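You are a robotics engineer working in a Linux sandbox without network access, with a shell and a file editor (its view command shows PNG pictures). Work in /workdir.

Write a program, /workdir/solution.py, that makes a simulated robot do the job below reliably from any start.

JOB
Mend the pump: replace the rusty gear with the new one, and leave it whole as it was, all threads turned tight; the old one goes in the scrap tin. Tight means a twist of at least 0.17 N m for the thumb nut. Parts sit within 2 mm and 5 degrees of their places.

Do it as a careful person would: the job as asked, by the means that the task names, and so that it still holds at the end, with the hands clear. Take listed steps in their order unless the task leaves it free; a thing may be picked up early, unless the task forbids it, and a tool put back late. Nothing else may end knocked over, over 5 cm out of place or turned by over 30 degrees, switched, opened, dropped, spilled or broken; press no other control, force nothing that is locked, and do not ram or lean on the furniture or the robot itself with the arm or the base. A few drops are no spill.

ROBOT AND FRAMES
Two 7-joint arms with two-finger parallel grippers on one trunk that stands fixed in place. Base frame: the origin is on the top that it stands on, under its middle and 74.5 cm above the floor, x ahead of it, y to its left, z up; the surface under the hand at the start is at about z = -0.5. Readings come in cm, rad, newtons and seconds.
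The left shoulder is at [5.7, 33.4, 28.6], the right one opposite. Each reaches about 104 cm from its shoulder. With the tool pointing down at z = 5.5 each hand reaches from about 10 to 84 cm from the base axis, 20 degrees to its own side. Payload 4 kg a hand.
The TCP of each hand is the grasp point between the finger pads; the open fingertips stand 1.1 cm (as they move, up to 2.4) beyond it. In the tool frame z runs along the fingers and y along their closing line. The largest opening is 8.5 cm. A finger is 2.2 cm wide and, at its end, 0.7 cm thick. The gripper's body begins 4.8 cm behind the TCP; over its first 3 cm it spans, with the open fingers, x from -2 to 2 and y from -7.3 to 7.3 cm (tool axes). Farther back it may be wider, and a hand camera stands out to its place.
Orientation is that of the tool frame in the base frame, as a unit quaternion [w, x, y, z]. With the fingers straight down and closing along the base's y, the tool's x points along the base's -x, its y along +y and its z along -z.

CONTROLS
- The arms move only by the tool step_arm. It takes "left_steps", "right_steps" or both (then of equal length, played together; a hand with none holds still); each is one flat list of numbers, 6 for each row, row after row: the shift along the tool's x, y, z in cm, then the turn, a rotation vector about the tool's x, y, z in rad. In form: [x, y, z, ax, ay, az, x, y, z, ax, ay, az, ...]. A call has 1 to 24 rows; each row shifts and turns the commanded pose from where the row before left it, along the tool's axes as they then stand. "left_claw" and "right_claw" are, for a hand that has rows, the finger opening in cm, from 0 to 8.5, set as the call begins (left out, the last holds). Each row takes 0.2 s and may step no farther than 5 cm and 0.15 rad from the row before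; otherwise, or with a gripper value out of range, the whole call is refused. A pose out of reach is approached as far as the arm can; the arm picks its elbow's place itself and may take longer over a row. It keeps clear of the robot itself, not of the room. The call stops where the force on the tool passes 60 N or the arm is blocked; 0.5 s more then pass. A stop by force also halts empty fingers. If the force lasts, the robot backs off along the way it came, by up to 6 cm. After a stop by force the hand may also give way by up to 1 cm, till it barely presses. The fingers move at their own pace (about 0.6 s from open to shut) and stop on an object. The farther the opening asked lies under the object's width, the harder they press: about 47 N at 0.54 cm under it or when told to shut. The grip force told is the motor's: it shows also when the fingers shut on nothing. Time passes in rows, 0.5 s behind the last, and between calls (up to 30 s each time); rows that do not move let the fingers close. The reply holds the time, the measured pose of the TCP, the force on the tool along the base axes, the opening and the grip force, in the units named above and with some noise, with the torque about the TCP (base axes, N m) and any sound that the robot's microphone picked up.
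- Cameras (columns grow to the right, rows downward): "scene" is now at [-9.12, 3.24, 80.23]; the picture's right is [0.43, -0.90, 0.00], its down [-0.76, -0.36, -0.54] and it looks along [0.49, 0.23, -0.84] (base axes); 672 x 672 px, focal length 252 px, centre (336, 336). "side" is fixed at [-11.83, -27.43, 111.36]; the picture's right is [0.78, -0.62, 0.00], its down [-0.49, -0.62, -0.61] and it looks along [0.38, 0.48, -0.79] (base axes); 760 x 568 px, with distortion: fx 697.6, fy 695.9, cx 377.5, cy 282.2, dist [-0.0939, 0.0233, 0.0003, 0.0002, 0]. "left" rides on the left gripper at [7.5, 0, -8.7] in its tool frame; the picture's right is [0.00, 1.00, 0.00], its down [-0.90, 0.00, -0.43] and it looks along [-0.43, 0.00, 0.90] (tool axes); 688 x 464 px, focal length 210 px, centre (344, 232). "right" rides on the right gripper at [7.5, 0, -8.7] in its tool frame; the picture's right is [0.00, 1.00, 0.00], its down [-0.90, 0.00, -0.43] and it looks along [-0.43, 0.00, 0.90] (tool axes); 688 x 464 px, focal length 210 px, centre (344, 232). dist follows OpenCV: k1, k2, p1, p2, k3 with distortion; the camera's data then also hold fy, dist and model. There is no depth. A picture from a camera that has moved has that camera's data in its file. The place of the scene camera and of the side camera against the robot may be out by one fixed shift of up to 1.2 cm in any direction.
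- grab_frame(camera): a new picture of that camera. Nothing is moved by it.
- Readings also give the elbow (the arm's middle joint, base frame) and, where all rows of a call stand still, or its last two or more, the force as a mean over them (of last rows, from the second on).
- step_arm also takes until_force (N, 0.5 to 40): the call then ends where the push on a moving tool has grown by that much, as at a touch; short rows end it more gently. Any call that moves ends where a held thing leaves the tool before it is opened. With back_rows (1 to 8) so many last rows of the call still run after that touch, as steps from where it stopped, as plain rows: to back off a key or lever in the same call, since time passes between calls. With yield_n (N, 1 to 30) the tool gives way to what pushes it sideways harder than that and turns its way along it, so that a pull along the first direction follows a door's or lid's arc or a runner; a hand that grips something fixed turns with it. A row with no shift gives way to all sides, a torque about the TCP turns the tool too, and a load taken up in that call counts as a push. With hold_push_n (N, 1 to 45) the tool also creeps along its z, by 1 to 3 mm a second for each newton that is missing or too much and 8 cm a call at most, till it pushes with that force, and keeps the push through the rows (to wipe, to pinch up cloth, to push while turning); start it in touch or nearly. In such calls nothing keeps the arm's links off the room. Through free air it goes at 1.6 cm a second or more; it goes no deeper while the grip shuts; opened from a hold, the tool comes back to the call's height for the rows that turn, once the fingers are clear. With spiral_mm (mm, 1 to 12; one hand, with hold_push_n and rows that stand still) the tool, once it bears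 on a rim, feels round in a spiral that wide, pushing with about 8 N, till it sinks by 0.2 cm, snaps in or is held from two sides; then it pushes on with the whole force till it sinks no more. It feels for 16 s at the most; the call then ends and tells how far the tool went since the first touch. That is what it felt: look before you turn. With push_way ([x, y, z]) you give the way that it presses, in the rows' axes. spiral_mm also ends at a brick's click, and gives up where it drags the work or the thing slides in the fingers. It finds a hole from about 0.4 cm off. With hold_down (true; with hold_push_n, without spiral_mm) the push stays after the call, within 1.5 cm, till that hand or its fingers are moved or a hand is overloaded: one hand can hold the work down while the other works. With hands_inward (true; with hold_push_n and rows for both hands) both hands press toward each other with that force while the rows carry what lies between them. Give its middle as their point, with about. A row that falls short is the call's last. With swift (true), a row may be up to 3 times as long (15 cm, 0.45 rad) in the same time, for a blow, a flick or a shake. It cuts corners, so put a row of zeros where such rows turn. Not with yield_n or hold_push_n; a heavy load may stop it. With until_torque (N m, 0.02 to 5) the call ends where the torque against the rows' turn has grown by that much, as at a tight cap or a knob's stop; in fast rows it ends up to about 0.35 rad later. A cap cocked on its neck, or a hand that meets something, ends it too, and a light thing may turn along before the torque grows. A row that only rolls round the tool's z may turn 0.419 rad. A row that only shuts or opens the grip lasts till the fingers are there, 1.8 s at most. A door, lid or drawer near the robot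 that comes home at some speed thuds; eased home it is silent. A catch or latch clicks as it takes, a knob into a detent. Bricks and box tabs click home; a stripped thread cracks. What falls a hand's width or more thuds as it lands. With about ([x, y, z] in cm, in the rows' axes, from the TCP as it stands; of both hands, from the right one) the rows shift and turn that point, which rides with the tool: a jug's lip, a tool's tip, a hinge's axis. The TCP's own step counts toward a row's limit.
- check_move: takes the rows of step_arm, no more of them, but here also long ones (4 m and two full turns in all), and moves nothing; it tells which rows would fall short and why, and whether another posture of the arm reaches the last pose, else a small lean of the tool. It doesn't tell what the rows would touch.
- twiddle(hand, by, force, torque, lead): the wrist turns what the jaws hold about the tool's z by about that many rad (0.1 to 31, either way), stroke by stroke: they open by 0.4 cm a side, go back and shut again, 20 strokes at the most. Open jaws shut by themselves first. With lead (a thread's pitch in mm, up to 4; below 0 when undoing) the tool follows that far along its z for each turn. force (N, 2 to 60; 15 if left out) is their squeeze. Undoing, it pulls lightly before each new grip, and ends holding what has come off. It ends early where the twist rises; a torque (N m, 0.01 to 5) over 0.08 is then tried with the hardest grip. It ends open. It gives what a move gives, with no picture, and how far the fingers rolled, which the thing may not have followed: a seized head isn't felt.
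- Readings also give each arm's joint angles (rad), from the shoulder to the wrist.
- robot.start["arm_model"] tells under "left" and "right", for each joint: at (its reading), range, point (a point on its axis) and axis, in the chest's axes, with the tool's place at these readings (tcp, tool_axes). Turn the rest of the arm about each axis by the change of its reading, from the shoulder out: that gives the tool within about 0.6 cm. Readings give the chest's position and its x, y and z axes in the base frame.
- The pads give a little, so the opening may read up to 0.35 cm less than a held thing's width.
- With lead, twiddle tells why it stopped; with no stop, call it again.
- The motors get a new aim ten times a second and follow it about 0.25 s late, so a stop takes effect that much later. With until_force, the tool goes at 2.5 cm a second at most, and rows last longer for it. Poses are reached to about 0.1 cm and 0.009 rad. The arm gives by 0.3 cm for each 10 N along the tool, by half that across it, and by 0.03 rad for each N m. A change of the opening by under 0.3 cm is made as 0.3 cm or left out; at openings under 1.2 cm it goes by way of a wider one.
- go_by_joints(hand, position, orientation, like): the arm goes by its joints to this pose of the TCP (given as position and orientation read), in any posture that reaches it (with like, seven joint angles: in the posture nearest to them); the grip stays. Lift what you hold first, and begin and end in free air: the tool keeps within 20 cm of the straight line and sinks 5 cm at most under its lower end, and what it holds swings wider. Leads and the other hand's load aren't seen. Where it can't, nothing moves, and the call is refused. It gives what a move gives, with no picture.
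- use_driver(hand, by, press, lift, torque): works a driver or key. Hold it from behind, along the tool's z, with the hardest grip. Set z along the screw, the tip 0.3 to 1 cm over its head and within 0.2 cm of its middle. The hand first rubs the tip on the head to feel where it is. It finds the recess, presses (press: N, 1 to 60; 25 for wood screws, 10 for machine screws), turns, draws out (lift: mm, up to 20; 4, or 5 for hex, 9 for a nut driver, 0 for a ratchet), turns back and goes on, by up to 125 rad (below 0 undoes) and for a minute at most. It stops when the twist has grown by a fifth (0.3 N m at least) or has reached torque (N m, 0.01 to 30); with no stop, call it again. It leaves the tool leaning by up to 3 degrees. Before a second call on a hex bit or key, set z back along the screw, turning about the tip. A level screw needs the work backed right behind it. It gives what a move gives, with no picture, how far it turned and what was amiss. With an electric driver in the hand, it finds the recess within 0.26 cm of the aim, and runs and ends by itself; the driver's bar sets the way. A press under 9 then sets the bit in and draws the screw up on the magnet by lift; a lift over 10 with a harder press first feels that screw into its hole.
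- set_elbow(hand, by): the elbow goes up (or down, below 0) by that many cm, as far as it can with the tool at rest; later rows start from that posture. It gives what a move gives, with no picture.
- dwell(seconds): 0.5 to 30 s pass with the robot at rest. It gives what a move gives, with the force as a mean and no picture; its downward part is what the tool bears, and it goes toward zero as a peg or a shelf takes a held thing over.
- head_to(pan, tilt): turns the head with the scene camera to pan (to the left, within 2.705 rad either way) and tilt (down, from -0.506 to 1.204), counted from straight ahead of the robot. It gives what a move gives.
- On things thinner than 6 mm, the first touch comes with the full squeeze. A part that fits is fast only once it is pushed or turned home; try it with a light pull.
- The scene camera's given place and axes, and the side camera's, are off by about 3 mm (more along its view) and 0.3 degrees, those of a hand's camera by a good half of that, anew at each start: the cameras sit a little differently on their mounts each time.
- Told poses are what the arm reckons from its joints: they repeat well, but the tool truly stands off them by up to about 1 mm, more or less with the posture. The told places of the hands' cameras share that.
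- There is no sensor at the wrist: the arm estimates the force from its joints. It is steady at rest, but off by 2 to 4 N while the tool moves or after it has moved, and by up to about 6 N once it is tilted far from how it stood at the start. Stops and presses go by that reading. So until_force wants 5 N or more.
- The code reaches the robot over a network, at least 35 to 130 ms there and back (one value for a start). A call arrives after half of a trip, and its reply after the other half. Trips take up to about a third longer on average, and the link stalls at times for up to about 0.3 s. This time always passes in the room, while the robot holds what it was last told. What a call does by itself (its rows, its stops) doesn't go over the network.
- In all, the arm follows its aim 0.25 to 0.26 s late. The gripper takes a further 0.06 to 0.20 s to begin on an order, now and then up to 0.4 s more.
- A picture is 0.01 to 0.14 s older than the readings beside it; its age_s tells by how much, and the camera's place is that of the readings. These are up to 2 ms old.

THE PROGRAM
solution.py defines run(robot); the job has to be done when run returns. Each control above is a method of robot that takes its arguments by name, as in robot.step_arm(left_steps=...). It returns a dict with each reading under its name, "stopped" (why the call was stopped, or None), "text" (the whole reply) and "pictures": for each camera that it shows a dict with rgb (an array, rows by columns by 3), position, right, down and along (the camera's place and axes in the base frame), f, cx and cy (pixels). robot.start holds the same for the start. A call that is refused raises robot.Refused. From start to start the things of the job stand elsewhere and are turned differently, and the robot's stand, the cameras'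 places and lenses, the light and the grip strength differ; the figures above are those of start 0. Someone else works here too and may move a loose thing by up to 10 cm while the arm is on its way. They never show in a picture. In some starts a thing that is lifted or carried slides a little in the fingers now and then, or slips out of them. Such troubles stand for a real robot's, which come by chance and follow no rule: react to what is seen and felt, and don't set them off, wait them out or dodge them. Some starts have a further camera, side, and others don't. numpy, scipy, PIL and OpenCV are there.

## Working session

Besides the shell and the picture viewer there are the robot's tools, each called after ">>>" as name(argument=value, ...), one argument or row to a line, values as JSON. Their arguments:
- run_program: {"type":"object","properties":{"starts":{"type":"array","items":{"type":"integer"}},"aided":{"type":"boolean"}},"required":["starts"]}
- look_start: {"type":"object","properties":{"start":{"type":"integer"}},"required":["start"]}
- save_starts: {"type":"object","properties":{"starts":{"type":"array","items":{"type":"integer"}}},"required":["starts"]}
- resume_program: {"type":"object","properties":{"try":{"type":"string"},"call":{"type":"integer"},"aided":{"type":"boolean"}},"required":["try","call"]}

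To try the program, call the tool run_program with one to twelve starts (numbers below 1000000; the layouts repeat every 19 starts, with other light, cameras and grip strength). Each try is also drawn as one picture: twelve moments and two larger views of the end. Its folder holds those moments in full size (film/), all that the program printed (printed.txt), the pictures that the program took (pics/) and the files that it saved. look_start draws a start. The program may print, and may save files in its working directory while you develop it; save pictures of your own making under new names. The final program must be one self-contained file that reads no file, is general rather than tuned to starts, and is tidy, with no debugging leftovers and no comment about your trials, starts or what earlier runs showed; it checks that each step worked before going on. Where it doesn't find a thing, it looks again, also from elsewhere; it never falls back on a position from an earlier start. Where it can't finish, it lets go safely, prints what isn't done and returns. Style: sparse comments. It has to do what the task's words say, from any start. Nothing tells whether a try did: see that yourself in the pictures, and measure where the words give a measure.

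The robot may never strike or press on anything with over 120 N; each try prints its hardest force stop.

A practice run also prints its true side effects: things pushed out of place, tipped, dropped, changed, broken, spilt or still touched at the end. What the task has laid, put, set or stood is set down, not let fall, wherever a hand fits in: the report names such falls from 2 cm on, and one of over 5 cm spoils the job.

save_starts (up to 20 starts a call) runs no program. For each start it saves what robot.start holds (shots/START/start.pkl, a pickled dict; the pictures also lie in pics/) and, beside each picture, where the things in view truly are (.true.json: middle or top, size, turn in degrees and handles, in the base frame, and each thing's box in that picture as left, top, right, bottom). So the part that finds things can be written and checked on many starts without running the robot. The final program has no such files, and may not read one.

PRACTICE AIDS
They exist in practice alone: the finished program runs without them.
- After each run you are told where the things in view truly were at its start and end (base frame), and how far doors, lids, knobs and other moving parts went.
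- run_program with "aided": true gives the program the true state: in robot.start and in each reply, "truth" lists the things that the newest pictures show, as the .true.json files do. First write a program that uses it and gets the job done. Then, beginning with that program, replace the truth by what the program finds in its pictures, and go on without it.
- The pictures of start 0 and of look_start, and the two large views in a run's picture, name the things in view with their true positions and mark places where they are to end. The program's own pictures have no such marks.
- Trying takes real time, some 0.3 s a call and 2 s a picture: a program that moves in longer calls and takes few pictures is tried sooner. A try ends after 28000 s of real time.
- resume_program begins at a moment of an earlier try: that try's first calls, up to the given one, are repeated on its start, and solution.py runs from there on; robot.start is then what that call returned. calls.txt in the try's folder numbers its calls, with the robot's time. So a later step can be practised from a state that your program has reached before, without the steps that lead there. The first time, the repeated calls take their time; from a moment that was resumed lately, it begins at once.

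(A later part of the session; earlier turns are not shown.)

```bash
cd /workdir && cat > summ.py <<'E'
import json,pickle,glob,sys
for s in range(20):
    d=pickle.load(open(f'shots/{s}/start.pkl','rb'))
    th={}
    for f in glob.glob(f'shots/{s}/pics/*.true.json'):
        for t in json.load(open(f))['things']:
            th[(t['name'],tuple(t.get('centre',t.get('top'))))]=t
    print('==',s,list(d['pictures']),d['left_position'],d['left_orientation'],d['right_position'],d['right_orientation'],d['head pan, tilt'],[ (round(p['f'],1),p['rgb'].shape[:2]) for p in d['pictures'].values()], d['pictures']['scene']['position'])
    for k in sorted(th):
        t=th[k]
        if k[0]=='pump scrap':continue
        print('   ',k[0],k[1],t['size'],t['yaw'],t.get('tilt'),t.get('foot_top_z'))
E
python3 summ.py
```

```text
== 0 ['scene', 'right', 'left', 'side'] [41.14, 63.0, 30.49] [0.0, 0.0, 1.0, 0.0] [45.1, 9.09, 25.74] [0.0, 0.0, 1.0, 0.0] [0.44, 1.002] [(251.5, (672, 672)), (210.0, (464, 688)), (210.0, (464, 688)), (697.6, (568, 760))] [-9.12  3.24 80.23]
    drive gear (29.2, 22.4, 4.6) [4.2, 4.2, 6.2] -93.0 0 [1.5, 7.7]
    leaflet (55.1, 19.4, 12.8) [42.0, 19.3, 26.5] -93.0 0 [-0.5, 26.1]
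    new gear (28.6, 2.7, 3.4) [4.2, 4.2, 4.7] 55.0 0 [1.0, 5.7]
    pump board (29.6, 20.6, 0.9) [72.0, 28.0, 2.7] -93.0 0 [-0.5, 2.2]
    pump body (29.1, 20.6, 3.8) [11.2, 12.0, 5.5] -93.0 0 [1.0, 6.5]
    pump cover (29.1, 20.6, 5.4) [11.2, 7.2, 2.3] -93.0 0 [4.2, 6.5]
    rusty gear (29.0, 18.8, 3.9) [4.2, 4.2, 4.7] -78.0 0 [1.5, 6.2]
    scrap tin (31.7, 44.0, 2.5) [12.0, 10.0, 3.0] -93.0 0 [1.0, 4.0]
    thumb nut (26.3, 16.2, 6.2) [2.4, 2.4, 2.4] -93.0 0 [5.0, 7.4]
    thumb nut (26.7, 25.2, 6.2) [2.4, 2.4, 2.4] -93.0 0 [5.0, 7.4]
    thumb nut (31.5, 16.0, 6.4) [2.4, 2.4, 2.4] 98.0 0 [5.2, 7.6]
    thumb nut (31.9, 25.0, 6.4) [2.4, 2.4, 2.4] -10.0 0 [5.2, 7.6]
== 1 ['scene', 'right', 'left', 'side'] [43.61, 45.03, 35.52] [0.001, 0.0, 1.0, 0.0] [37.54, 2.17, 33.04] [0.0, 0.0, 1.0, 0.001] [0.37, 1.136] [(319.9, (672, 672)), (210.0, (464, 688)), (210.0, (464, 688)), (697.6, (568, 760))] [-9.88  2.37 79.28]
    drive gear (33.0, 17.8, 4.8) [4.2, 4.2, 6.2] -90.0 0 [1.7, 7.9]
    leaflet (59.3, 15.4, 13.0) [42.0, 19.3, 26.5] -90.0 0 [-0.3, 26.2]
    new gear (43.4, 2.3, 3.6) [4.2, 4.2, 4.7] -55.0 0 [1.2, 5.9]
    pump board (33.5, 16.0, 1.1) [72.0, 28.0, 2.7] -90.0 0 [-0.3, 2.4]
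    pump body (33.0, 16.0, 4.0) [11.2, 12.0, 5.5] -90.0 0 [1.2, 6.7]
    pump cover (33.0, 16.0, 5.6) [11.2, 7.2, 2.3] -90.0 0 [4.4, 6.7]
    rusty gear (33.0, 14.2, 4.1) [4.2, 4.2, 4.7] -75.0 0 [1.7, 6.4]
    scrap tin (34.6, 39.5, 2.7) [12.0, 10.0, 3.0] -90.0 0 [1.2, 4.2]
    thumb nut (30.4, 11.6, 6.4) [2.4, 2.4, 2.4] 5.0 0 [5.2, 7.6]
    thumb nut (30.4, 20.6, 6.4) [2.4, 2.4, 2.4] -90.0 0 [5.2, 7.6]
    thumb nut (35.6, 11.5, 6.4) [2.4, 2.4, 2.4] -90.0 0 [5.2, 7.6]
    thumb nut (35.6, 20.5, 6.4) [2.4, 2.4, 2.4] -90.0 0 [5.2, 7.6]
== 2 ['scene', 'right', 'left', 'side'] [42.4, 46.23, 27.08] [0.001, 0.0, 1.0, 0.0] [37.61, 1.79, 27.01] [0.0, 0.001, 1.0, 0.0] [0.447, 1.087] [(307.5, (672, 672)), (210.0, (464, 688)), (210.0, (464, 688)), (697.6, (568, 760))] [-9.73  3.   79.61]
    drive gear (28.1, 25.0, 4.8) [4.2, 4.2, 6.2] -78.0 0 [1.7, 7.9]
    leaflet (54.0, 28.2, 13.0) [42.0, 19.3, 26.5] -78.0 0 [-0.3, 26.2]
    new gear (35.3, 14.5, 3.5) [4.2, 4.2, 4.7] -41.0 31 [-0.1, 7.0]
    pump board (28.9, 23.3, 1.0) [72.0, 28.0, 2.7] -78.0 0 [-0.3, 2.4]
    pump body (28.4, 23.2, 3.9) [11.2, 12.0, 5.5] -78.0 0 [1.2, 6.7]
    pump cover (28.4, 23.2, 5.5) [11.2, 7.2, 2.3] -78.0 0 [4.4, 6.7]
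    rusty gear (28.8, 21.4, 4.0) [4.2, 4.2, 4.7] -63.0 0 [1.7, 6.4]
    scrap tin (25.0, 46.5, 2.7) [12.0, 10.0, 3.0] -78.0 0 [1.2, 4.2]
    thumb nut (24.9, 27.1, 6.4) [2.4, 2.4, 2.4] -78.0 0 [5.2, 7.6]
    thumb nut (26.8, 18.3, 6.5) [2.4, 2.4, 2.4] -16.0 0 [5.3, 7.7]
    thumb nut (30.0, 28.2, 6.4) [2.4, 2.4, 2.4] -78.0 0 [5.2, 7.6]
    thumb nut (31.9, 19.4, 6.5) [2.4, 2.4, 2.4] -93.0 0 [5.3, 7.7]
== 3 ['scene', 'right', 'left', 'side'] [45.91, 57.21, 26.18] [0.0, 0.0, 1.0, 0.0] [37.56, 2.87, 26.77] [0.0, 0.0, 1.0, 0.0] [0.654, 0.962] [(272.9, (672, 672)), (210.0, (464, 688)), (210.0, (464, 688)), (680.7, (568, 760))] [-9.74  4.79 80.54]
    drive gear (32.4, 22.5, 4.9) [4.2, 4.2, 6.2] -82.0 0 [1.8, 8.0]
    leaflet (58.4, 25.8, 13.1) [42.0, 19.3, 26.5] -81.0 0 [-0.2, 26.4]
    new gear (45.3, 16.4, 3.7) [4.2, 4.2, 4.7] 145.0 0 [1.3, 6.0]
    pump board (33.2, 20.8, 1.2) [72.0, 28.0, 2.7] -82.0 0 [-0.2, 2.5]
    pump body (32.7, 20.7, 4.1) [11.2, 12.0, 5.5] -82.0 0 [1.3, 6.8]
    pump cover (32.7, 20.7, 5.7) [11.2, 7.2, 2.3] -82.0 0 [4.5, 6.8]
    rusty gear (32.9, 19.0, 4.2) [4.2, 4.2, 4.7] -67.0 0 [1.8, 6.5]
    scrap tin (30.8, 44.2, 2.8) [12.0, 10.0, 3.0] -82.0 0 [1.3, 4.3]
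    thumb nut (29.4, 24.8, 6.5) [2.4, 2.4, 2.4] -82.0 0 [5.3, 7.7]
    thumb nut (30.7, 15.9, 6.6) [2.4, 2.4, 2.4] 79.0 0 [5.4, 7.8]
    thumb nut (34.6, 25.6, 6.6) [2.4, 2.4, 2.4] 94.0 0 [5.4, 7.8]
    thumb nut (35.9, 16.7, 6.7) [2.4, 2.4, 2.4] 143.0 0 [5.5, 7.9]
== 4 ['scene', 'right', 'left', 'side'] [53.86, 7.4, 31.24] [0.001, 0.0, 1.0, 0.0] [49.19, -51.23, 27.39] [0.0, 0.0, 1.0, 0.0] [-0.058, 1.007] [(328.5, (672, 672)), (210.0, (464, 688)), (210.0, (464, 688)), (697.6, (568, 760))] [-8.44 -0.43 80.19]
    drive gear (39.2, -14.5, 4.8) [4.2, 4.2, 6.2] -36.0 0 [1.7, 7.9]
    leaflet (56.0, 5.4, 12.9) [42.0, 19.3, 26.5] -36.0 0 [-0.3, 26.2]
    new gear (55.6, -30.1, 3.5) [4.2, 4.2, 4.7] -88.0 0 [1.2, 5.9]
    pump board (40.9, -15.2, 1.0) [72.0, 28.0, 2.7] -36.0 0 [-0.3, 2.4]
    pump body (40.6, -15.6, 3.9) [11.2, 12.0, 5.5] -36.0 0 [1.2, 6.7]
    pump cover (40.6, -15.6, 5.5) [11.2, 7.2, 2.3] -36.0 0 [4.4, 6.7]
    rusty gear (42.1, -16.6, 4.0) [4.2, 4.2, 4.7] -21.0 0 [1.7, 6.4]
    scrap tin (22.5, -0.5, 2.7) [12.0, 10.0, 3.0] -36.0 0 [1.2, 4.2]
    thumb nut (35.5, -15.0, 6.6) [2.4, 2.4, 2.4] -48.0 0 [5.4, 7.8]
    thumb nut (38.5, -10.8, 6.5) [2.4, 2.4, 2.4] -11.0 0 [5.3, 7.7]
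    thumb nut (42.7, -20.3, 6.4) [2.4, 2.4, 2.4] -36.0 0 [5.2, 7.6]
    thumb nut (45.8, -16.1, 6.4) [2.4, 2.4, 2.4] 155.0 0 [5.2, 7.6]
== 5 ['scene', 'right', 'left', 'side'] [36.82, 7.75, 33.13] [0.0, 0.0, 1.0, 0.0] [41.97, -34.52, 28.27] [0.0, 0.0, 1.0, 0.0] [-0.063, 1.201] [(253.1, (672, 672)), (210.0, (464, 688)), (210.0, (464, 688)), (664.0, (568, 760))] [-9.99 -0.37 78.88]
    drive gear (23.9, -8.5, 4.3) [4.2, 4.2, 6.2] -82.0 0 [1.2, 7.4]
    leaflet (50.0, -6.0, 12.4) [42.0, 19.3, 26.5] -83.0 0 [-0.8, 25.7]
    new gear (23.8, -23.3, 3.0) [4.2, 4.2, 4.7] -171.0 0 [0.7, 5.4]
    pump board (24.6, -10.2, 0.5) [72.0, 28.0, 2.7] -82.0 0 [-0.8, 1.9]
    pump body (24.1, -10.3, 3.4) [11.2, 12.0, 5.5] -82.0 0 [0.7, 6.2]
    pump cover (24.1, -10.3, 5.0) [11.2, 7.2, 2.3] -82.0 0 [3.9, 6.2]
    rusty gear (24.4, -12.0, 3.5) [4.2, 4.2, 4.7] -67.0 0 [1.2, 5.9]
    scrap tin (22.4, 13.2, 2.2) [12.0, 10.0, 3.0] -82.0 0 [0.7, 3.7]
    thumb nut (20.9, -6.2, 6.1) [2.4, 2.4, 2.4] -98.0 0 [4.9, 7.3]
    thumb nut (22.2, -15.1, 5.9) [2.4, 2.4, 2.4] -82.0 0 [4.7, 7.1]
    thumb nut (26.1, -5.4, 6.0) [2.4, 2.4, 2.4] -94.0 0 [4.8, 7.2]
    thumb nut (27.3, -14.4, 5.9) [2.4, 2.4, 2.4] -82.0 0 [4.7, 7.1]
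== 6 ['scene', 'right', 'left', 'side'] [48.89, 53.52, 29.61] [0.0, 0.0, 1.0, -0.001] [37.61, -2.3, 31.49] [0.0, 0.001, 1.0, 0.001] [0.126, 1.056] [(285.1, (672, 672)), (210.0, (464, 688)), (210.0, (464, 688)), (656.5, (568, 760))] [-8.86  0.9  79.84]
    drive gear (34.2, 11.7, 4.7) [4.2, 4.2, 6.2] -120.0 0 [1.6, 7.8]
    leaflet (55.4, -4.6, 12.8) [42.0, 19.3, 26.5] -120.0 0 [-0.4, 26.1]
    new gear (24.6, -5.8, 3.4) [4.2, 4.2, 4.7] -111.0 0 [1.1, 5.8]
    pump board (33.8, 9.9, 0.9) [72.0, 28.0, 2.7] -120.0 0 [-0.4, 2.3]
    pump body (33.3, 10.2, 3.8) [11.2, 12.0, 5.5] -120.0 0 [1.1, 6.6]
    pump cover (33.3, 10.2, 5.4) [11.2, 7.2, 2.3] -120.0 0 [4.3, 6.6]
    rusty gear (32.4, 8.6, 3.9) [4.2, 4.2, 4.7] -105.0 0 [1.6, 6.3]
    scrap tin (46.5, 29.7, 2.6) [12.0, 10.0, 3.0] -120.0 0 [1.1, 4.1]
    thumb nut (28.8, 7.6, 6.4) [2.4, 2.4, 2.4] 172.0 0 [5.2, 7.6]
    thumb nut (33.3, 5.0, 6.2) [2.4, 2.4, 2.4] -120.0 0 [5.0, 7.5]
    thumb nut (33.4, 15.4, 6.3) [2.4, 2.4, 2.4] 42.0 0 [5.1, 7.5]
    thumb nut (37.9, 12.7, 6.4) [2.4, 2.4, 2.4] 75.0 0 [5.2, 7.6]
== 7 ['scene', 'right', 'left', 'side'] [42.68, 17.0, 31.5] [-0.001, 0.0, 1.0, 0.0] [48.78, -23.95, 25.76] [0.001, -0.001, 1.0, 0.0] [0.066, 1.012] [(274.8, (672, 672)), (210.0, (464, 688)), (210.0, (464, 688)), (697.6, (568, 760))] [-8.49  0.5  80.16]
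    drive gear (48.2, -4.5, 4.1) [4.2, 4.2, 6.2] -13.0 0 [1.0, 7.2]
    leaflet (55.8, 20.4, 12.3) [42.0, 19.3, 26.5] -13.0 0 [-1.0, 25.6]
    new gear (66.5, 2.8, 2.9) [4.2, 4.2, 4.7] 89.0 0 [0.5, 5.2]
    pump board (50.1, -4.4, 0.4) [72.0, 28.0, 2.7] -13.0 0 [-1.0, 1.7]
    pump body (50.0, -4.9, 3.3) [11.2, 12.0, 5.5] -13.0 0 [0.5, 6.0]
    pump cover (50.0, -4.9, 4.9) [11.2, 7.2, 2.3] -13.0 0 [3.7, 6.0]
    rusty gear (51.7, -5.3, 3.4) [4.2, 4.2, 4.7] 2.0 0 [1.0, 5.7]
    scrap tin (27.4, 1.9, 2.0) [12.0, 10.0, 3.0] -13.0 0 [0.5, 3.5]
    thumb nut (45.0, -6.4, 5.7) [2.4, 2.4, 2.4] -13.0 0 [4.5, 6.9]
    thumb nut (46.2, -1.3, 5.7) [2.4, 2.4, 2.4] -13.0 0 [4.5, 6.9]
    thumb nut (53.8, -8.4, 5.7) [2.4, 2.4, 2.4] -13.0 0 [4.5, 6.9]
    thumb nut (54.9, -3.3, 5.9) [2.4, 2.4, 2.4] 167.0 0 [4.7, 7.1]
== 8 ['scene', 'right', 'left', 'side'] [37.31, 27.02, 31.54] [0.001, -0.001, 1.0, 0.0] [37.56, -2.21, 32.08] [-0.001, 0.001, 1.0, 0.0] [-0.007, 1.052] [(259.0, (672, 672)), (210.0, (464, 688)), (210.0, (464, 688)), (697.6, (568, 760))] [-8.770e+00 -5.000e-02  7.986e+01]
    drive gear (34.1, 8.8, 4.6) [4.2, 4.2, 6.2] -125.0 0 [1.5, 7.7]
    leaflet (54.3, -7.7, 12.7) [42.0, 19.3, 26.5] -125.0 0 [-0.5, 26.0]
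    new gear (24.0, -13.6, 3.3) [4.2, 4.2, 4.7] -69.0 0 [1.0, 5.7]
    pump board (33.5, 7.0, 0.8) [72.0, 28.0, 2.7] -125.0 0 [-0.5, 2.2]
    pump body (33.1, 7.3, 3.7) [11.2, 12.0, 5.5] -125.0 0 [1.0, 6.5]
    pump cover (33.1, 7.3, 5.3) [11.2, 7.2, 2.3] -125.0 0 [4.2, 6.5]
    rusty gear (32.0, 5.8, 3.8) [4.2, 4.2, 4.7] -110.0 0 [1.5, 6.2]
    scrap tin (47.9, 25.6, 2.5) [12.0, 10.0, 3.0] -125.0 0 [1.0, 4.0]
    thumb nut (28.4, 5.1, 6.2) [2.4, 2.4, 2.4] -125.0 0 [5.0, 7.4]
    thumb nut (32.6, 2.1, 6.3) [2.4, 2.4, 2.4] -26.0 0 [5.1, 7.5]
    thumb nut (33.6, 12.5, 6.3) [2.4, 2.4, 2.4] 149.0 0 [5.1, 7.5]
    thumb nut (37.8, 9.5, 6.3) [2.4, 2.4, 2.4] -170.0 0 [5.1, 7.5]
== 9 ['scene', 'right', 'left', 'side'] [40.03, 22.61, 32.55] [0.001, 0.0, 1.0, -0.001] [42.11, -18.44, 36.46] [0.0, 0.0, 1.0, 0.0] [0.222, 0.799] [(335.9, (672, 672)), (210.0, (464, 688)), (210.0, (464, 688)), (631.2, (568, 760))] [-7.32  1.96 81.91]
    drive gear (45.1, 4.2, 4.6) [4.2, 4.2, 6.2] -167.0 0 [1.5, 7.7]
    leaflet (47.2, -22.2, 12.8) [42.0, 19.3, 26.5] -167.0 0 [-0.5, 26.1]
    new gear (34.8, -1.1, 3.4) [4.2, 4.2, 4.7] 23.0 0 [1.0, 5.7]
    pump board (43.5, 3.2, 0.9) [72.0, 28.0, 2.7] -167.0 0 [-0.5, 2.2]
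    pump body (43.4, 3.7, 3.8) [11.2, 12.0, 5.5] -167.0 0 [1.0, 6.5]
    pump cover (43.4, 3.7, 5.4) [11.2, 7.2, 2.3] -167.0 0 [4.2, 6.5]
    rusty gear (41.6, 3.3, 3.9) [4.2, 4.2, 4.7] -152.0 0 [1.5, 6.2]
    scrap tin (66.6, 7.7, 2.5) [12.0, 10.0, 3.0] -167.0 0 [1.0, 4.0]
    thumb nut (38.4, 5.2, 6.2) [2.4, 2.4, 2.4] -167.0 0 [5.0, 7.4]
    thumb nut (39.6, 0.2, 6.4) [2.4, 2.4, 2.4] -118.0 0 [5.2, 7.6]
    thumb nut (47.2, 7.3, 6.4) [2.4, 2.4, 2.4] -66.0 0 [5.2, 7.6]
    thumb nut (48.4, 2.3, 6.4) [2.4, 2.4, 2.4] -176.0 0 [5.2, 7.6]
== 10 ['scene', 'right', 'left', 'side'] [43.53, 45.12, 30.23] [0.0, -0.001, 1.0, 0.0] [45.24, -7.69, 34.07] [0.0, 0.001, 1.0, 0.001] [0.389, 1.044] [(266.2, (672, 672)), (210.0, (464, 688)), (210.0, (464, 688)), (697.6, (568, 760))] [-9.26  2.77 79.92]
    drive gear (46.6, 15.2, 4.5) [4.2, 4.2, 6.2] -150.0 0 [1.4, 7.6]
    leaflet (57.3, -9.5, 12.6) [42.0, 19.3, 26.5] -150.0 0 [-0.6, 25.9]
    new gear (32.1, -0.5, 3.2) [4.2, 4.2, 4.7] 64.0 0 [0.9, 5.6]
    pump board (45.3, 13.9, 0.7) [72.0, 28.0, 2.7] -150.0 0 [-0.6, 2.1]
    pump body (45.0, 14.3, 3.6) [11.2, 12.0, 5.5] -150.0 0 [0.9, 6.4]
    pump cover (45.0, 14.3, 5.2) [11.2, 7.2, 2.3] -150.0 0 [4.1, 6.4]
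    rusty gear (43.5, 13.4, 3.7) [4.2, 4.2, 4.7] -135.0 0 [1.4, 6.1]
    scrap tin (66.0, 24.9, 2.4) [12.0, 10.0, 3.0] -150.0 0 [0.9, 3.9]
    thumb nut (39.8, 14.3, 6.1) [2.4, 2.4, 2.4] -150.0 0 [4.9, 7.3]
    thumb nut (42.4, 9.8, 6.2) [2.4, 2.4, 2.4] -106.0 0 [5.0, 7.4]
    thumb nut (47.6, 18.8, 6.1) [2.4, 2.4, 2.4] -49.0 0 [4.9, 7.3]
    thumb nut (50.2, 14.4, 6.1) [2.4, 2.4, 2.4] -150.0 0 [4.9, 7.3]
== 11 ['scene', 'right', 'left', 'side'] [37.72, 43.76, 37.03] [0.0, 0.0, 1.0, 0.0] [37.16, 5.58, 29.26] [0.0, 0.0, 1.0, 0.0] [0.353, 1.004] [(280.4, (672, 672)), (210.0, (464, 688)), (210.0, (464, 688)), (697.6, (568, 760))] [-8.88  2.63 80.22]
    drive gear (39.1, 18.9, 5.0) [4.2, 4.2, 6.2] -105.0 0 [1.9, 8.1]
    leaflet (63.8, 10.6, 13.2) [42.0, 19.3, 26.5] -105.0 0 [-0.1, 26.5]
    new gear (38.1, -4.9, 3.8) [4.2, 4.2, 4.7] 76.0 0 [1.4, 6.1]
    pump board (39.1, 17.0, 1.3) [72.0, 28.0, 2.7] -105.0 0 [-0.1, 2.6]
    pump body (38.7, 17.1, 4.2) [11.2, 12.0, 5.5] -105.0 0 [1.4, 6.9]
    pump cover (38.7, 17.1, 5.8) [11.2, 7.2, 2.3] -105.0 0 [4.6, 6.9]
    rusty gear (38.2, 15.4, 4.3) [4.2, 4.2, 4.7] -90.0 0 [1.9, 6.6]
    scrap tin (46.1, 39.5, 2.9) [12.0, 10.0, 3.0] -105.0 0 [1.4, 4.4]
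    thumb nut (35.0, 13.4, 6.6) [2.4, 2.4, 2.4] -105.0 0 [5.4, 7.8]
    thumb nut (37.3, 22.1, 6.6) [2.4, 2.4, 2.4] -105.0 0 [5.4, 7.8]
    thumb nut (40.0, 12.1, 6.7) [2.4, 2.4, 2.4] -124.0 0 [5.5, 7.9]
    thumb nut (42.3, 20.8, 6.9) [2.4, 2.4, 2.4] -112.0 0 [5.7, 8.1]
== 12 ['scene', 'right', 'left', 'side'] [39.07, 49.08, 35.22] [0.0, 0.0, 1.0, 0.0] [37.55, 0.9, 34.43] [0.0, 0.0, 1.0, 0.0] [0.564, 1.157] [(292.7, (672, 672)), (210.0, (464, 688)), (210.0, (464, 688)), (587.4, (568, 760))] [-10.6    3.41  79.15]
    drive gear (29.0, 26.1, 4.6) [4.2, 4.2, 6.2] -82.0 0 [1.5, 7.7]
    leaflet (54.8, 28.6, 12.8) [42.0, 19.3, 26.5] -82.0 0 [-0.5, 26.1]
    new gear (39.5, 9.5, 3.4) [4.2, 4.2, 4.7] -89.0 0 [1.0, 5.7]
    pump board (29.7, 24.4, 0.9) [72.0, 28.0, 2.7] -82.0 0 [-0.5, 2.2]
    pump body (29.2, 24.4, 3.8) [11.2, 12.0, 5.5] -82.0 0 [1.0, 6.5]
    pump cover (29.2, 24.4, 5.4) [11.2, 7.2, 2.3] -82.0 0 [4.2, 6.5]
    rusty gear (29.4, 22.6, 3.9) [4.2, 4.2, 4.7] -67.0 0 [1.5, 6.2]
    scrap tin (27.5, 47.9, 2.5) [12.0, 10.0, 3.0] -82.0 0 [1.0, 4.0]
    thumb nut (26.0, 28.5, 6.5) [2.4, 2.4, 2.4] -131.0 0 [5.3, 7.7]
    thumb nut (27.2, 19.6, 6.2) [2.4, 2.4, 2.4] -82.0 0 [5.0, 7.4]
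    thumb nut (31.2, 29.2, 6.5) [2.4, 2.4, 2.4] -116.0 0 [5.3, 7.7]
    thumb nut (32.4, 20.3, 6.3) [2.4, 2.4, 2.4] -178.0 0 [5.1, 7.5]
== 13 ['scene', 'right', 'left', 'side'] [41.54, 58.39, 35.4] [0.0, -0.001, 1.0, 0.0] [37.48, 3.28, 26.38] [0.0, -0.001, 1.0, 0.0] [0.719, 1.171] [(284.7, (672, 672)), (210.0, (464, 688)), (210.0, (464, 688)), (583.3, (568, 760))] [-11.29   4.13  79.05]
    drive gear (26.0, 26.8, 4.5) [4.2, 4.2, 6.2] -85.0 0 [1.4, 7.6]
    leaflet (52.0, 27.4, 12.6) [42.0, 19.3, 26.5] -85.0 0 [-0.6, 25.9]
    new gear (29.4, 4.6, 3.2) [4.2, 4.2, 4.7] 17.0 0 [0.9, 5.6]
    pump board (26.6, 25.1, 0.7) [72.0, 28.0, 2.7] -85.0 0 [-0.6, 2.1]
    pump body (26.1, 25.0, 3.6) [11.2, 12.0, 5.5] -85.0 0 [0.9, 6.4]
    pump cover (26.1, 25.0, 5.2) [11.2, 7.2, 2.3] -85.0 0 [4.1, 6.4]
    rusty gear (26.3, 23.3, 3.7) [4.2, 4.2, 4.7] -70.0 0 [1.4, 6.1]
    scrap tin (25.5, 48.6, 2.4) [12.0, 10.0, 3.0] -85.0 0 [0.9, 3.9]
    thumb nut (23.1, 29.3, 6.2) [2.4, 2.4, 2.4] -150.0 0 [5.0, 7.4]
    thumb nut (24.0, 20.3, 6.3) [2.4, 2.4, 2.4] 129.0 0 [5.1, 7.5]
    thumb nut (28.3, 29.8, 6.3) [2.4, 2.4, 2.4] -137.0 0 [5.1, 7.5]
    thumb nut (29.1, 20.8, 6.2) [2.4, 2.4, 2.4] -20.0 0 [5.0, 7.4]
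== 14 ['scene', 'right', 'left', 'side'] [46.93, 52.45, 32.14] [0.0, -0.001, 1.0, 0.001] [37.59, 0.75, 25.94] [0.001, -0.001, 1.0, 0.001] [0.347, 1.065] [(250.6, (672, 672)), (210.0, (464, 688)), (210.0, (464, 688)), (641.9, (568, 760))] [-9.3   2.43 79.78]
    drive gear (28.7, 20.8, 4.4) [4.2, 4.2, 6.2] -91.0 0 [1.3, 7.5]
    leaflet (54.5, 12.4, 12.6) [42.0, 19.3, 26.5] -90.0 0 [-0.7, 25.8]
    new gear (26.4, 5.4, 3.1) [4.2, 4.2, 4.7] 65.0 0 [0.8, 5.5]
    pump board (29.2, 19.0, 0.6) [72.0, 28.0, 2.7] -91.0 0 [-0.7, 2.0]
    pump body (28.7, 19.0, 3.5) [11.2, 12.0, 5.5] -91.0 0 [0.8, 6.3]
    pump cover (28.7, 19.0, 5.1) [11.2, 7.2, 2.3] -91.0 0 [4.0, 6.3]
    rusty gear (28.6, 17.2, 3.6) [4.2, 4.2, 4.7] -76.0 0 [1.3, 6.0]
    scrap tin (30.5, 42.5, 2.3) [12.0, 10.0, 3.0] -91.0 0 [0.8, 3.8]
    thumb nut (26.0, 14.5, 6.0) [2.4, 2.4, 2.4] -91.0 0 [4.8, 7.2]
    thumb nut (26.1, 23.5, 6.1) [2.4, 2.4, 2.4] -141.0 0 [4.9, 7.3]
    thumb nut (31.2, 14.5, 6.1) [2.4, 2.4, 2.4] -114.0 0 [4.9, 7.3]
    thumb nut (31.3, 23.5, 6.2) [2.4, 2.4, 2.4] 63.0 0 [5.0, 7.4]
== 15 ['scene', 'right', 'left', 'side'] [45.9, 3.6, 36.7] [0.0, -0.002, 1.0, -0.001] [51.37, -38.45, 26.5] [0.0, -0.001, 1.0, 0.0] [-0.016, 1.126] [(257.6, (672, 672)), (210.0, (464, 688)), (210.0, (464, 688)), (686.0, (568, 760))] [-9.36 -0.11 79.35]
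    drive gear (23.6, -9.0, 4.7) [4.2, 4.2, 6.2] -84.0 0 [1.6, 7.8]
    leaflet (49.9, -8.0, 12.9) [42.0, 19.3, 26.5] -83.0 0 [-0.4, 26.1]
    new gear (33.6, -12.6, 3.4) [4.2, 4.2, 4.7] 11.0 0 [1.1, 5.8]
    pump board (24.3, -10.7, 0.9) [72.0, 28.0, 2.7] -84.0 0 [-0.4, 2.3]
    pump body (23.8, -10.8, 3.8) [11.2, 12.0, 5.5] -84.0 0 [1.1, 6.6]
    pump cover (23.8, -10.8, 5.4) [11.2, 7.2, 2.3] -84.0 0 [4.3, 6.6]
    rusty gear (24.0, -12.6, 3.9) [4.2, 4.2, 4.7] -69.0 0 [1.6, 6.3]
    scrap tin (22.8, 12.8, 2.6) [12.0, 10.0, 3.0] -84.0 0 [1.1, 4.1]
    thumb nut (20.8, -6.6, 6.3) [2.4, 2.4, 2.4] -84.0 0 [5.1, 7.5]
    thumb nut (21.7, -15.5, 6.5) [2.4, 2.4, 2.4] 114.0 0 [5.3, 7.7]
    thumb nut (25.9, -6.0, 6.5) [2.4, 2.4, 2.4] -136.0 0 [5.3, 7.7]
    thumb nut (26.9, -15.0, 6.3) [2.4, 2.4, 2.4] -84.0 0 [5.1, 7.5]
== 16 ['scene', 'right', 'left', 'side'] [45.61, 5.93, 36.26] [0.0, 0.0, 1.0, 0.0] [49.36, -40.11, 33.98] [0.0, 0.0, 1.0, 0.0] [0.0, 1.115] [(288.8, (672, 672)), (210.0, (464, 688)), (210.0, (464, 688)), (530.6, (568, 760))] [-9.270e+00 -1.000e-02  7.941e+01]
    drive gear (22.9, -10.7, 4.2) [4.2, 4.2, 6.2] -83.0 0 [1.1, 7.3]
    leaflet (49.8, -10.1, 12.4) [42.0, 19.3, 26.5] -82.0 0 [-0.9, 25.7]
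    new gear (36.0, -19.8, 3.0) [4.2, 4.2, 4.7] 103.0 0 [0.6, 5.3]
    pump body (23.2, -12.5, 3.4) [11.2, 12.0, 5.5] -83.0 0 [0.6, 6.1]
    pump cover (23.2, -12.5, 5.0) [11.2, 7.2, 2.3] -83.0 0 [3.8, 6.1]
    rusty gear (23.4, -14.3, 3.5) [4.2, 4.2, 4.7] -68.0 0 [1.1, 5.8]
    scrap tin (21.6, 11.0, 2.1) [12.0, 10.0, 3.0] -83.0 0 [0.6, 3.6]
    thumb nut (20.0, -8.4, 5.9) [2.4, 2.4, 2.4] 74.0 0 [4.7, 7.1]
    thumb nut (21.2, -17.3, 6.0) [2.4, 2.4, 2.4] -66.0 0 [4.8, 7.2]
    thumb nut (25.1, -7.7, 5.8) [2.4, 2.4, 2.4] -83.0 0 [4.6, 7.0]
    thumb nut (26.3, -16.6, 5.8) [2.4, 2.4, 2.4] -83.0 0 [4.6, 7.0]
== 17 ['scene', 'right', 'left', 'side'] [47.67, 36.93, 31.44] [0.001, 0.001, 1.0, 0.0] [37.41, -4.28, 29.4] [0.001, 0.0, 1.0, 0.0] [0.159, 1.084] [(263.1, (672, 672)), (210.0, (464, 688)), (210.0, (464, 688)), (624.9, (568, 760))] [-9.1   1.11 79.63]
    drive gear (32.5, 7.8, 4.3) [4.2, 4.2, 6.2] -130.0 0 [1.2, 7.4]
    leaflet (51.4, -10.1, 12.5) [42.0, 19.3, 26.5] -130.0 0 [-0.8, 25.7]
    new gear (19.9, -7.3, 3.0) [4.2, 4.2, 4.7] 70.0 30 [-0.5, 6.5]
    pump board (31.8, 6.1, 0.5) [72.0, 28.0, 2.7] -130.0 0 [-0.8, 1.9]
    pump body (31.4, 6.4, 3.4) [11.2, 12.0, 5.5] -130.0 0 [0.7, 6.2]
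    pump cover (31.4, 6.4, 5.0) [11.2, 7.2, 2.3] -130.0 0 [3.9, 6.2]
    rusty gear (30.2, 5.1, 3.5) [4.2, 4.2, 4.7] -115.0 0 [1.2, 5.9]
    scrap tin (47.5, 23.6, 2.2) [12.0, 10.0, 3.0] -130.0 0 [0.7, 3.7]
    thumb nut (26.5, 4.6, 5.9) [2.4, 2.4, 2.4] -130.0 0 [4.7, 7.1]
    thumb nut (30.5, 1.3, 6.0) [2.4, 2.4, 2.4] -89.0 0 [4.8, 7.2]
    thumb nut (32.2, 11.6, 5.9) [2.4, 2.4, 2.4] -130.0 0 [4.7, 7.1]
    thumb nut (36.2, 8.3, 6.0) [2.4, 2.4, 2.4] -174.0 0 [4.8, 7.2]
== 18 ['scene', 'right', 'left', 'side'] [43.92, 63.46, 30.02] [0.0, 0.0, 1.0, 0.0] [37.49, 2.79, 29.8] [0.0, 0.0, 1.0, 0.0] [0.478, 1.115] [(251.0, (672, 672)), (210.0, (464, 688)), (210.0, (464, 688)), (697.6, (568, 760))] [-10.03   3.1   79.42]
    drive gear (30.3, 21.7, 4.4) [4.2, 4.2, 6.2] -81.0 0 [1.3, 7.5]
    leaflet (56.3, 24.0, 12.6) [42.0, 19.3, 26.5] -81.0 0 [-0.7, 25.8]
    new gear (39.5, 25.0, 3.1) [4.2, 4.2, 4.7] 108.0 0 [0.8, 5.5]
    pump board (31.1, 20.0, 0.6) [72.0, 28.0, 2.7] -81.0 0 [-0.7, 2.0]
    pump body (30.6, 19.9, 3.5) [11.2, 12.0, 5.5] -81.0 0 [0.8, 6.3]
    pump cover (30.6, 19.9, 5.1) [11.2, 7.2, 2.3] -81.0 0 [4.0, 6.3]
    rusty gear (30.9, 18.1, 3.6) [4.2, 4.2, 4.7] -66.0 0 [1.3, 6.0]
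    scrap tin (28.4, 43.4, 2.3) [12.0, 10.0, 3.0] -81.0 0 [0.8, 3.8]
    thumb nut (27.3, 24.0, 6.0) [2.4, 2.4, 2.4] -81.0 0 [4.8, 7.2]
    thumb nut (28.8, 15.1, 6.2) [2.4, 2.4, 2.4] 150.0 0 [5.0, 7.4]
    thumb nut (32.5, 24.8, 6.2) [2.4, 2.4, 2.4] 136.0 0 [5.0, 7.4]
    thumb nut (33.9, 15.9, 6.2) [2.4, 2.4, 2.4] 54.0 0 [5.0, 7.4]
== 19 ['scene', 'right', 'left', 'side'] [41.46, 47.05, 33.64] [0.0, 0.0, 1.0, 0.0] [37.44, 3.37, 27.34] [0.0, 0.0, 1.0, 0.0] [0.363, 1.037] [(278.3, (672, 672)), (210.0, (464, 688)), (210.0, (464, 688)), (697.6, (568, 760))] [-9.14  2.62 79.97]
    drive gear (29.2, 22.4, 4.6) [4.2, 4.2, 6.2] -93.0 0 [1.5, 7.7]
    leaflet (55.1, 19.4, 12.8) [42.0, 19.3, 26.5] -93.0 0 [-0.5, 26.1]
    new gear (28.6, 2.7, 3.4) [4.2, 4.2, 4.7] 55.0 0 [1.0, 5.7]
    pump board (29.6, 20.6, 0.9) [72.0, 28.0, 2.7] -93.0 0 [-0.5, 2.2]
    pump body (29.1, 20.6, 3.8) [11.2, 12.0, 5.5] -93.0 0 [1.0, 6.5]
    pump cover (29.1, 20.6, 5.4) [11.2, 7.2, 2.3] -93.0 0 [4.2, 6.5]
    rusty gear (29.0, 18.8, 3.9) [4.2, 4.2, 4.7] -78.0 0 [1.5, 6.2]
    scrap tin (31.7, 44.0, 2.5) [12.0, 10.0, 3.0] -93.0 0 [1.0, 4.0]
    thumb nut (26.3, 16.2, 6.2) [2.4, 2.4, 2.4] -93.0 0 [5.0, 7.4]
    thumb nut (26.7, 25.2, 6.2) [2.4, 2.4, 2.4] -93.0 0 [5.0, 7.4]
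    thumb nut (31.5, 16.0, 6.4) [2.4, 2.4, 2.4] 98.0 0 [5.2, 7.6]
    thumb nut (31.9, 25.0, 6.4) [2.4, 2.4, 2.4] -10.0 0 [5.2, 7.6]
```

```bash
cd /workdir && python3 -c "
import pickle,numpy as np,cv2
ims=[]
for s in range(20):
    d=pickle.load(open(f'shots/{s}/start.pkl','rb'))
    im=d['pictures']['scene']['rgb'][186:486,166:506].copy()
    cv2.putText(im,str(s),(5,20),0,0.7,(255,255,0),2)
    ims.append(im)
m=np.vstack([np.hstack(ims[i*5:i*5+5]) for i in range(4)])
cv2.imwrite('/tmp/m.png',m[:,:,::-1])
"
```

```text
(no output)
```

View /tmp/m.png

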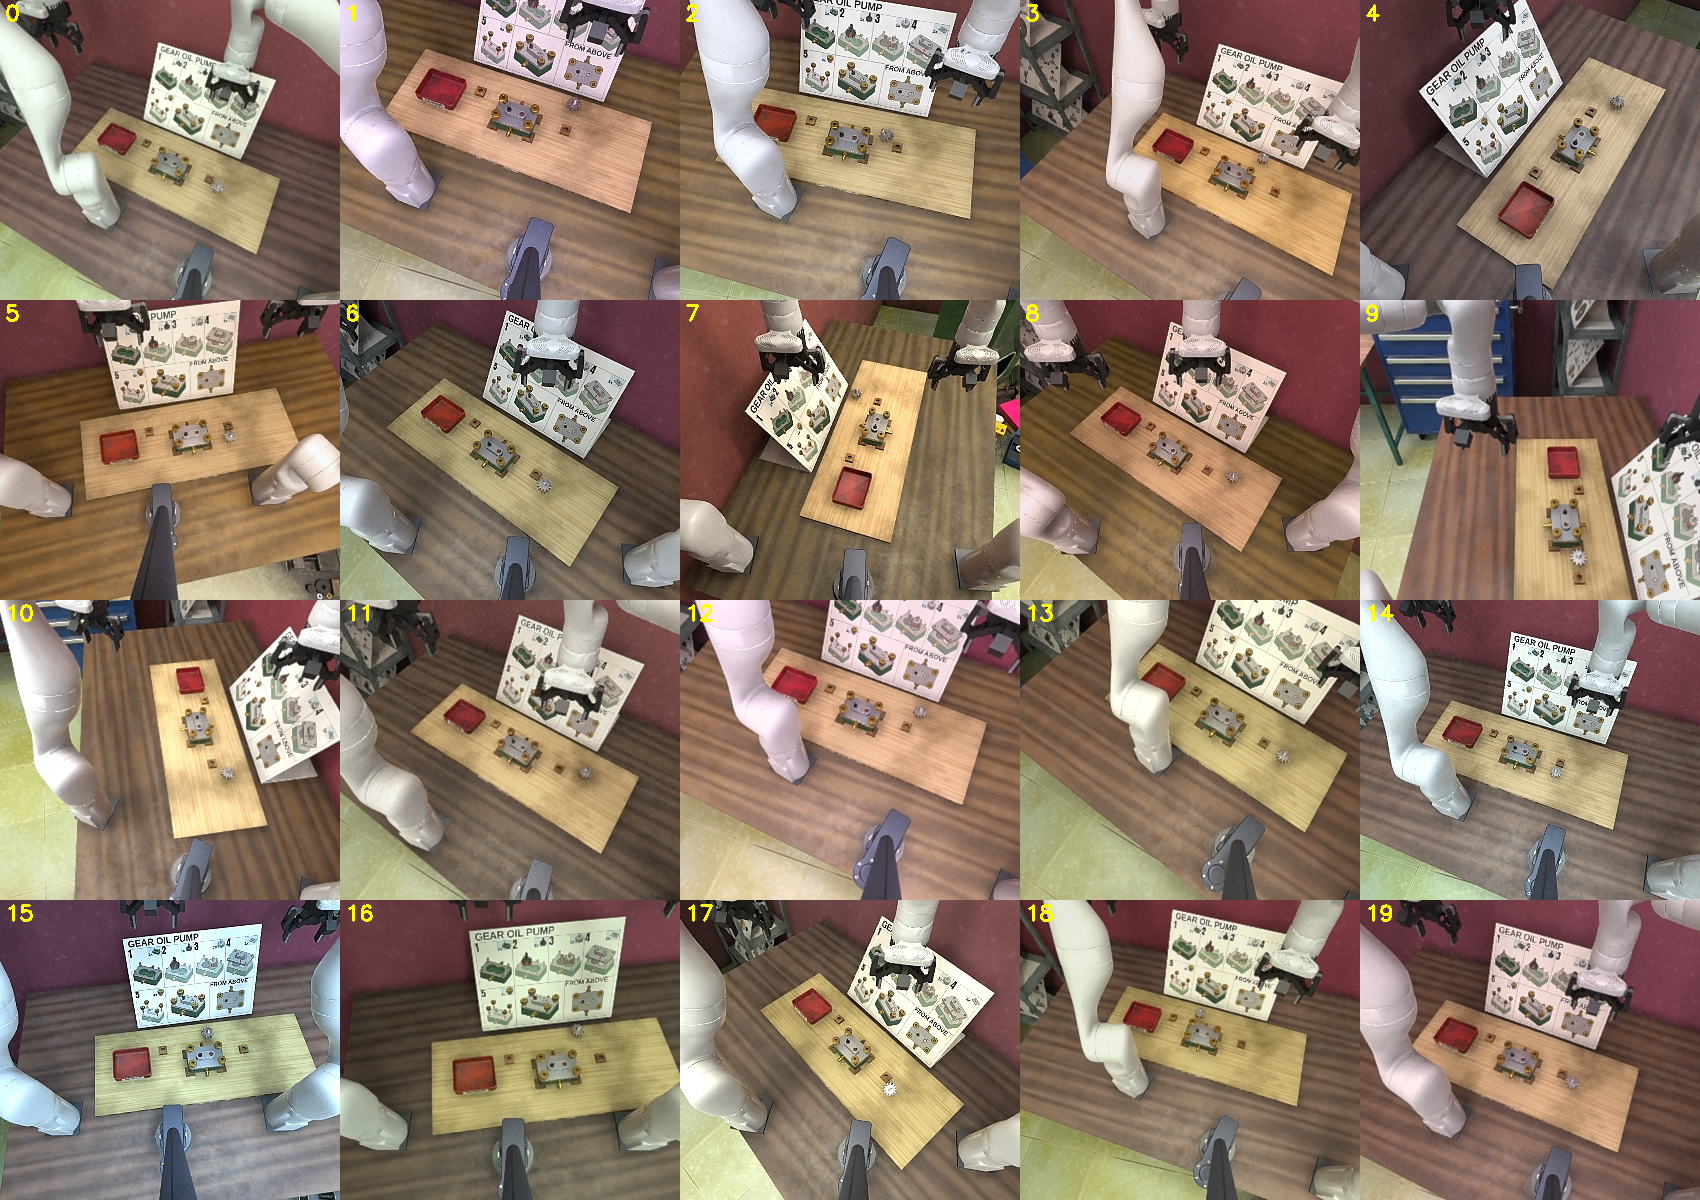

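```bash
cd /workdir && cat > base.py <<'E'
import numpy as np, cv2, pickle
from scipy.spatial.transform import Rotation as Rot

def quat_R(q):
    return Rot.from_quat([q[1], q[2], q[3], q[0]]).as_matrix()
def R_quat(R):
    x, y, z, w = Rot.from_matrix(R).as_quat()
    return [float(w), float(x), float(y), float(z)]
def Rz(a):
    return Rot.from_rotvec([0, 0, a]).as_matrix()
def Ry(a):
    return Rot.from_rotvec([0, a, 0]).as_matrix()
DOWN = np.diag([-1.0, 1.0, -1.0])
def down(yaw):
    return Rz(yaw) @ DOWN
CAM = np.array([7.5, 0, -8.7])

class Arm:
    def __init__(s, robot, hand):
        s.robot, s.hand, s.r = robot, hand, robot.start
        s.shots = []
    @property
    def p(s): return np.array(s.r[s.hand + '_position'])
    @property
    def R(s): return quat_R(s.r[s.hand + '_orientation'])
    def rows(s, rows, claw=None, **kw):
        kw[s.hand + '_steps'] = [float(v) for v in np.ravel(rows)]
        if claw is not None: kw[s.hand + '_claw'] = claw
        s.r = s.robot.step_arm(**kw)
        return s.r
    def move(s, p, R=None, step=4.0, turn=0.14, **kw):
        p = np.array(p, float)
        R = s.R if R is None else R
        while True:
            p0, R0 = s.p, s.R
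            rv = Rot.from_matrix(R0.T @ R).as_rotvec()
            n = int(max(1, np.ceil(np.linalg.norm(p - p0) / step), np.ceil(np.linalg.norm(rv) / turn)))
            rows = []
            for i in range(min(n, 24)):
                Ri = R0 @ Rot.from_rotvec(rv * i / n).as_matrix()
                rows.append(np.r_[Ri.T @ (p - p0) / n, rv / n])
            s.rows(rows, **kw)
            if n <= 24 or s.r['stopped']: return s.r
    def shot(s, name=''):
        r = s.robot.grab_frame(camera=s.hand)
        pic = r['pictures'][s.hand]
        s.shots.append(dict(pic, name=name, p=s.p, R=s.R, truth=r.get('truth')))
        return pic
    def say(s, tag):
        r, h = s.r, s.hand
        print(tag, 't', r['t'], r[h+'_position'], np.round(Rot.from_matrix(s.R @ DOWN).as_rotvec(), 3), 'F', r[h+'_force'], 'T', r[h+'_ft_torque'], 'w', r[h+'_gripper_width'], r[h+'_finger_force'], 'j7', r[h+'_joint angles'][6], r['stopped'])
    def save(s):
        pickle.dump(s.shots, open('shots.pkl', 'wb'))
E
cat base.py > solution.py; cat >> solution.py <<'E'
def run(robot):
    a = Arm(robot, 'right')
    T = {t['name']: t for t in robot.start['truth']}
    c = np.array(T['pump body']['centre']); g = np.array(T['new gear']['centre'])
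    print([k for k in dir(robot) if not k.startswith('_')])
    def look(target, dist, yaw, pitch, name):
        R = down(yaw) @ Ry(pitch)
        al = R @ np.array([-0.4312, 0, 0.9023])
        a.move(np.array(target) - al * dist - R @ CAM, R); a.say(name); a.shot(name)
    a.move([30, 12, 26]); a.say('m'); print(a.r['text']); print(list(a.r['pictures']))
    look([52, 28, 14], 20, 0, -0.5, 'leaf1')
    look([52, 10, 14], 20, 0, -0.5, 'leaf2')
    look(c + [0, 0, 2], 20, 0, 0, 'pump')
    look(c + [0, 0, 2], 15.5, 0, 0, 'pump')
    look(c + [0, 0, 2], 11.5, 0, 0.446, 'pump')
    a.move(a.p + [0, 0, 6])
    look(g, 15, 0, 0, 'gear')
    look(g, 15, 0, -0.6, 'gear')
    a.move(a.p + [0, 0, 6])
    look(c, 19, 0, -0.6, 'pump')
    r = robot.grab_frame(camera='right'); print(r['text'], r.keys())
    a.save()
E
```

```text
(no output)
```

>>> run_program(
  starts=[0],
  aided=true,
)

```text
start 0: the program ran to its end; ended at 16 s after 20 calls; force stops 0; side effects: none; picture: runs/002_start0/film.png
truly, at the start (base frame, cm): drive gear middle [29.2, 22.4, 4.6], turned -93.0 degrees; new gear middle [28.6, 2.7, 3.4], turned 55.0 degrees; pump cover middle [29.1, 20.6, 5.4], turned -93.0 degrees; thumb nut middle [26.7, 25.2, 6.2], turned -93.0 degrees; thumb nut middle [31.9, 25.0, 6.4], turned -10.0 degrees; thumb nut middle [26.3, 16.2, 6.2], turned -93.0 degrees; thumb nut middle [31.5, 16.0, 6.4], turned 98.0 degrees; rusty gear middle [29.0, 18.8, 3.9], turned -78.0 degrees; pump scrap top [31.7, 44.0, 1.4], turned -93.0 degrees; leaflet middle [55.1, 19.4, 12.8], turned -93.0 degrees; pump body middle [29.1, 20.6, 3.8], turned -93.0 degrees; pump board middle [29.6, 20.6, 0.9], turned -93.0 degrees; scrap tin middle [31.7, 44.0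, 2.5], turned -93.0 degrees
truly, at the end (base frame, cm): drive gear middle [29.2, 22.4, 4.6], turned -92.0 degrees; new gear middle [28.6, 2.7, 3.4], turned 55.0 degrees; pump cover middle [29.1, 20.6, 5.4], turned -92.0 degrees; thumb nut middle [26.7, 25.2, 6.2], turned -92.0 degrees; thumb nut middle [31.9, 25.0, 6.4], turned -10.0 degrees; thumb nut middle [26.4, 16.2, 6.2], turned -92.0 degrees; thumb nut middle [31.6, 16.0, 6.4], turned 95.0 degrees; rusty gear middle [29.1, 18.8, 3.9], turned -77.0 degrees; pump scrap top [31.7, 44.0, 1.4], turned -93.0 degrees; pump body middle [29.1, 20.6, 3.8], turned -92.0 degrees; pump board middle [29.6, 20.6, 0.9], turned -93.0 degrees; scrap tin middle [31.7, 44.0, 2.5], turned -93.0 degrees; leaflet middle [55.1, 19.4, 12.8], turned -93.0 degrees
['Refused', 'start']
m t 1.4 [29.95, 11.98, 26.01] [ 0.    -0.004  0.   ] F [0.6, -0.5, 1.1] T [0.0, 0.09, -0.12] w 8.53 0.1 j7 2.054 None
t: 1.4
left_position: [41.14, 63.0, 30.48]
left_orientation: [0.0, 0.0, 1.0, 0.0]
left_force: [0.1, 0.0, 0.0]
left_ft_torque: [0.0, 0.02, -0.02]
left_gripper_width: 8.53
left_finger_force: 0.1
left_joint angles: [-0.635, 0.374, 0.11, 1.401, -0.04, 1.368, -2.396]
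left_elbow: [18.1, 42.59, 67.71]
right_position: [29.95, 11.98, 26.01]
right_orientation: [0.002, 0.0, 1.0, 0.0]
right_force: [0.6, -0.5, 1.1]
right_ft_torque: [0.0, 0.09, -0.12]
right_gripper_width: 8.53
right_finger_force: 0.1
right_joint angles: [1.073, 0.511, -0.012, 1.326, 0.01, 1.302, 2.054]
right_elbow: [16.31, -15.2, 65.29]
right joints allow a turn about the tool's z of: [5.934, -1.745]
chest position: [0.01, -0.01, 28.57]
chest axes: [[1.0, 0.0, 0.0], [0.0, 1.0, 0.0], [0.0, 0.0, 1.0]]
head pan, tilt: [0.44, 1.002]
[]
leaf1 t 3.1 [46.56, 28.03, 21.51] [-0.004 -0.493 -0.002] F [1.2, -1.1, 1.1] T [0.22, -0.01, -0.24] w 8.53 0.0 j7 1.943 None
leaf2 t 4.9 [46.48, 9.95, 21.7] [ 0.006 -0.501  0.002] F [1.5, -0.6, 1.5] T [0.17, -0.03, -0.21] w 8.53 0.1 j7 1.904 None
pump t 6.7 [28.03, 20.66, 15.02] [-0.006 -0.006  0.002] F [1.1, 0.3, -0.4] T [-0.14, 0.26, -0.16] w 8.53 0.0 j7 1.946 None
pump t 7.8 [29.95, 20.63, 11.03] [ 0.002  0.008 -0.006] F [0.3, -0.8, 0.1] T [0.12, -0.22, 0.12] w 8.53 0.1 j7 1.976 None
pump t 9.2 [31.35, 20.72, 8.73] [-0.016  0.452 -0.008] F [-15.0, -12.9, 41.1] T [-1.38, -0.03, -0.86] w 8.63 3.8 j7 2.182 None
gear t 12.0 [29.52, 2.77, 8.23] [0.002 0.004 0.   ] F [0.0, 0.3, -0.2] T [-0.01, -0.11, -0.05] w 8.53 0.1 j7 2.128 None
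gear t 13.7 [26.71, 2.75, 7.99] [ 0.004 -0.601 -0.006] F [0.0, -0.6, 2.9] T [0.13, 0.29, -0.04] w 8.53 0.1 j7 1.22 None
pump t 16.2 [23.72, 20.67, 10.3] [-0.006 -0.605 -0.004] F [-0.1, -1.2, 1.6] T [0.26, -0.24, -0.01] w 8.53 0.1 j7 1.384 None
taken dict_keys(['stopped', 'text', 'taken', 'truth', 'pictures'])
```

```bash
cd /workdir && ls runs/002_start0 runs/002_start0/pics runs/002_start0/film; cat runs/002_start0/calls.txt | cut -c1-200 | head -8; python3 -c "
import pickle,numpy as np,cv2
S=pickle.load(open('runs/002_start0/shots.pkl','rb'))
ims=[s['rgb'][::-1,::-1] for s in S]
cv2.imwrite('/tmp/a.png',cv2.resize(np.hstack(ims[:2]),None,fx=1.3,fy=1.3,interpolation=cv2.INTER_CUBIC)[:,:,::-1])
c=[cv2.resize(ims[i][132:332,214:474],None,fx=3,fy=3,interpolation=cv2.INTER_CUBIC) for i in (3,7,5,6)]
cv2.imwrite('/tmp/b.png',np.vstack([np.hstack(c[:2]),np.hstack(c[2:])])[:,:,::-1])
"
```

```text
runs/002_start0:
calls.txt
film
film.png
pics
printed.txt
shots.pkl
solution.py

runs/002_start0/film:
00_0s.png
01_0s.png
02_7s.png
03_7s.png
04_7s.png
05_7s.png
06_12s.png
07_12s.png
08_12s.png
09_12s.png
10_16s.png
11_16s.png

runs/002_start0/pics:
000_left.json
000_left.png
000_right.json
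000_right.png
000_scene.json
000_scene.png
000_side.json
000_side.png
003_right.json
003_right.png
005_right.json
005_right.png
008_right.json
008_right.png
010_right.json
010_right.png
012_right.json
012_right.png
016_right.json
016_right.png
018_right.json
018_right.png
021_right.json
021_right.png
022_right.json
022_right.png
1 1.4 s step_arm
2 3.1 s step_arm
3 3.2 s grab_frame
4 4.9 s step_arm
5 5.0 s grab_frame
6 6.7 s step_arm
7 6.8 s grab_frame
8 7.8 s step_arm
```

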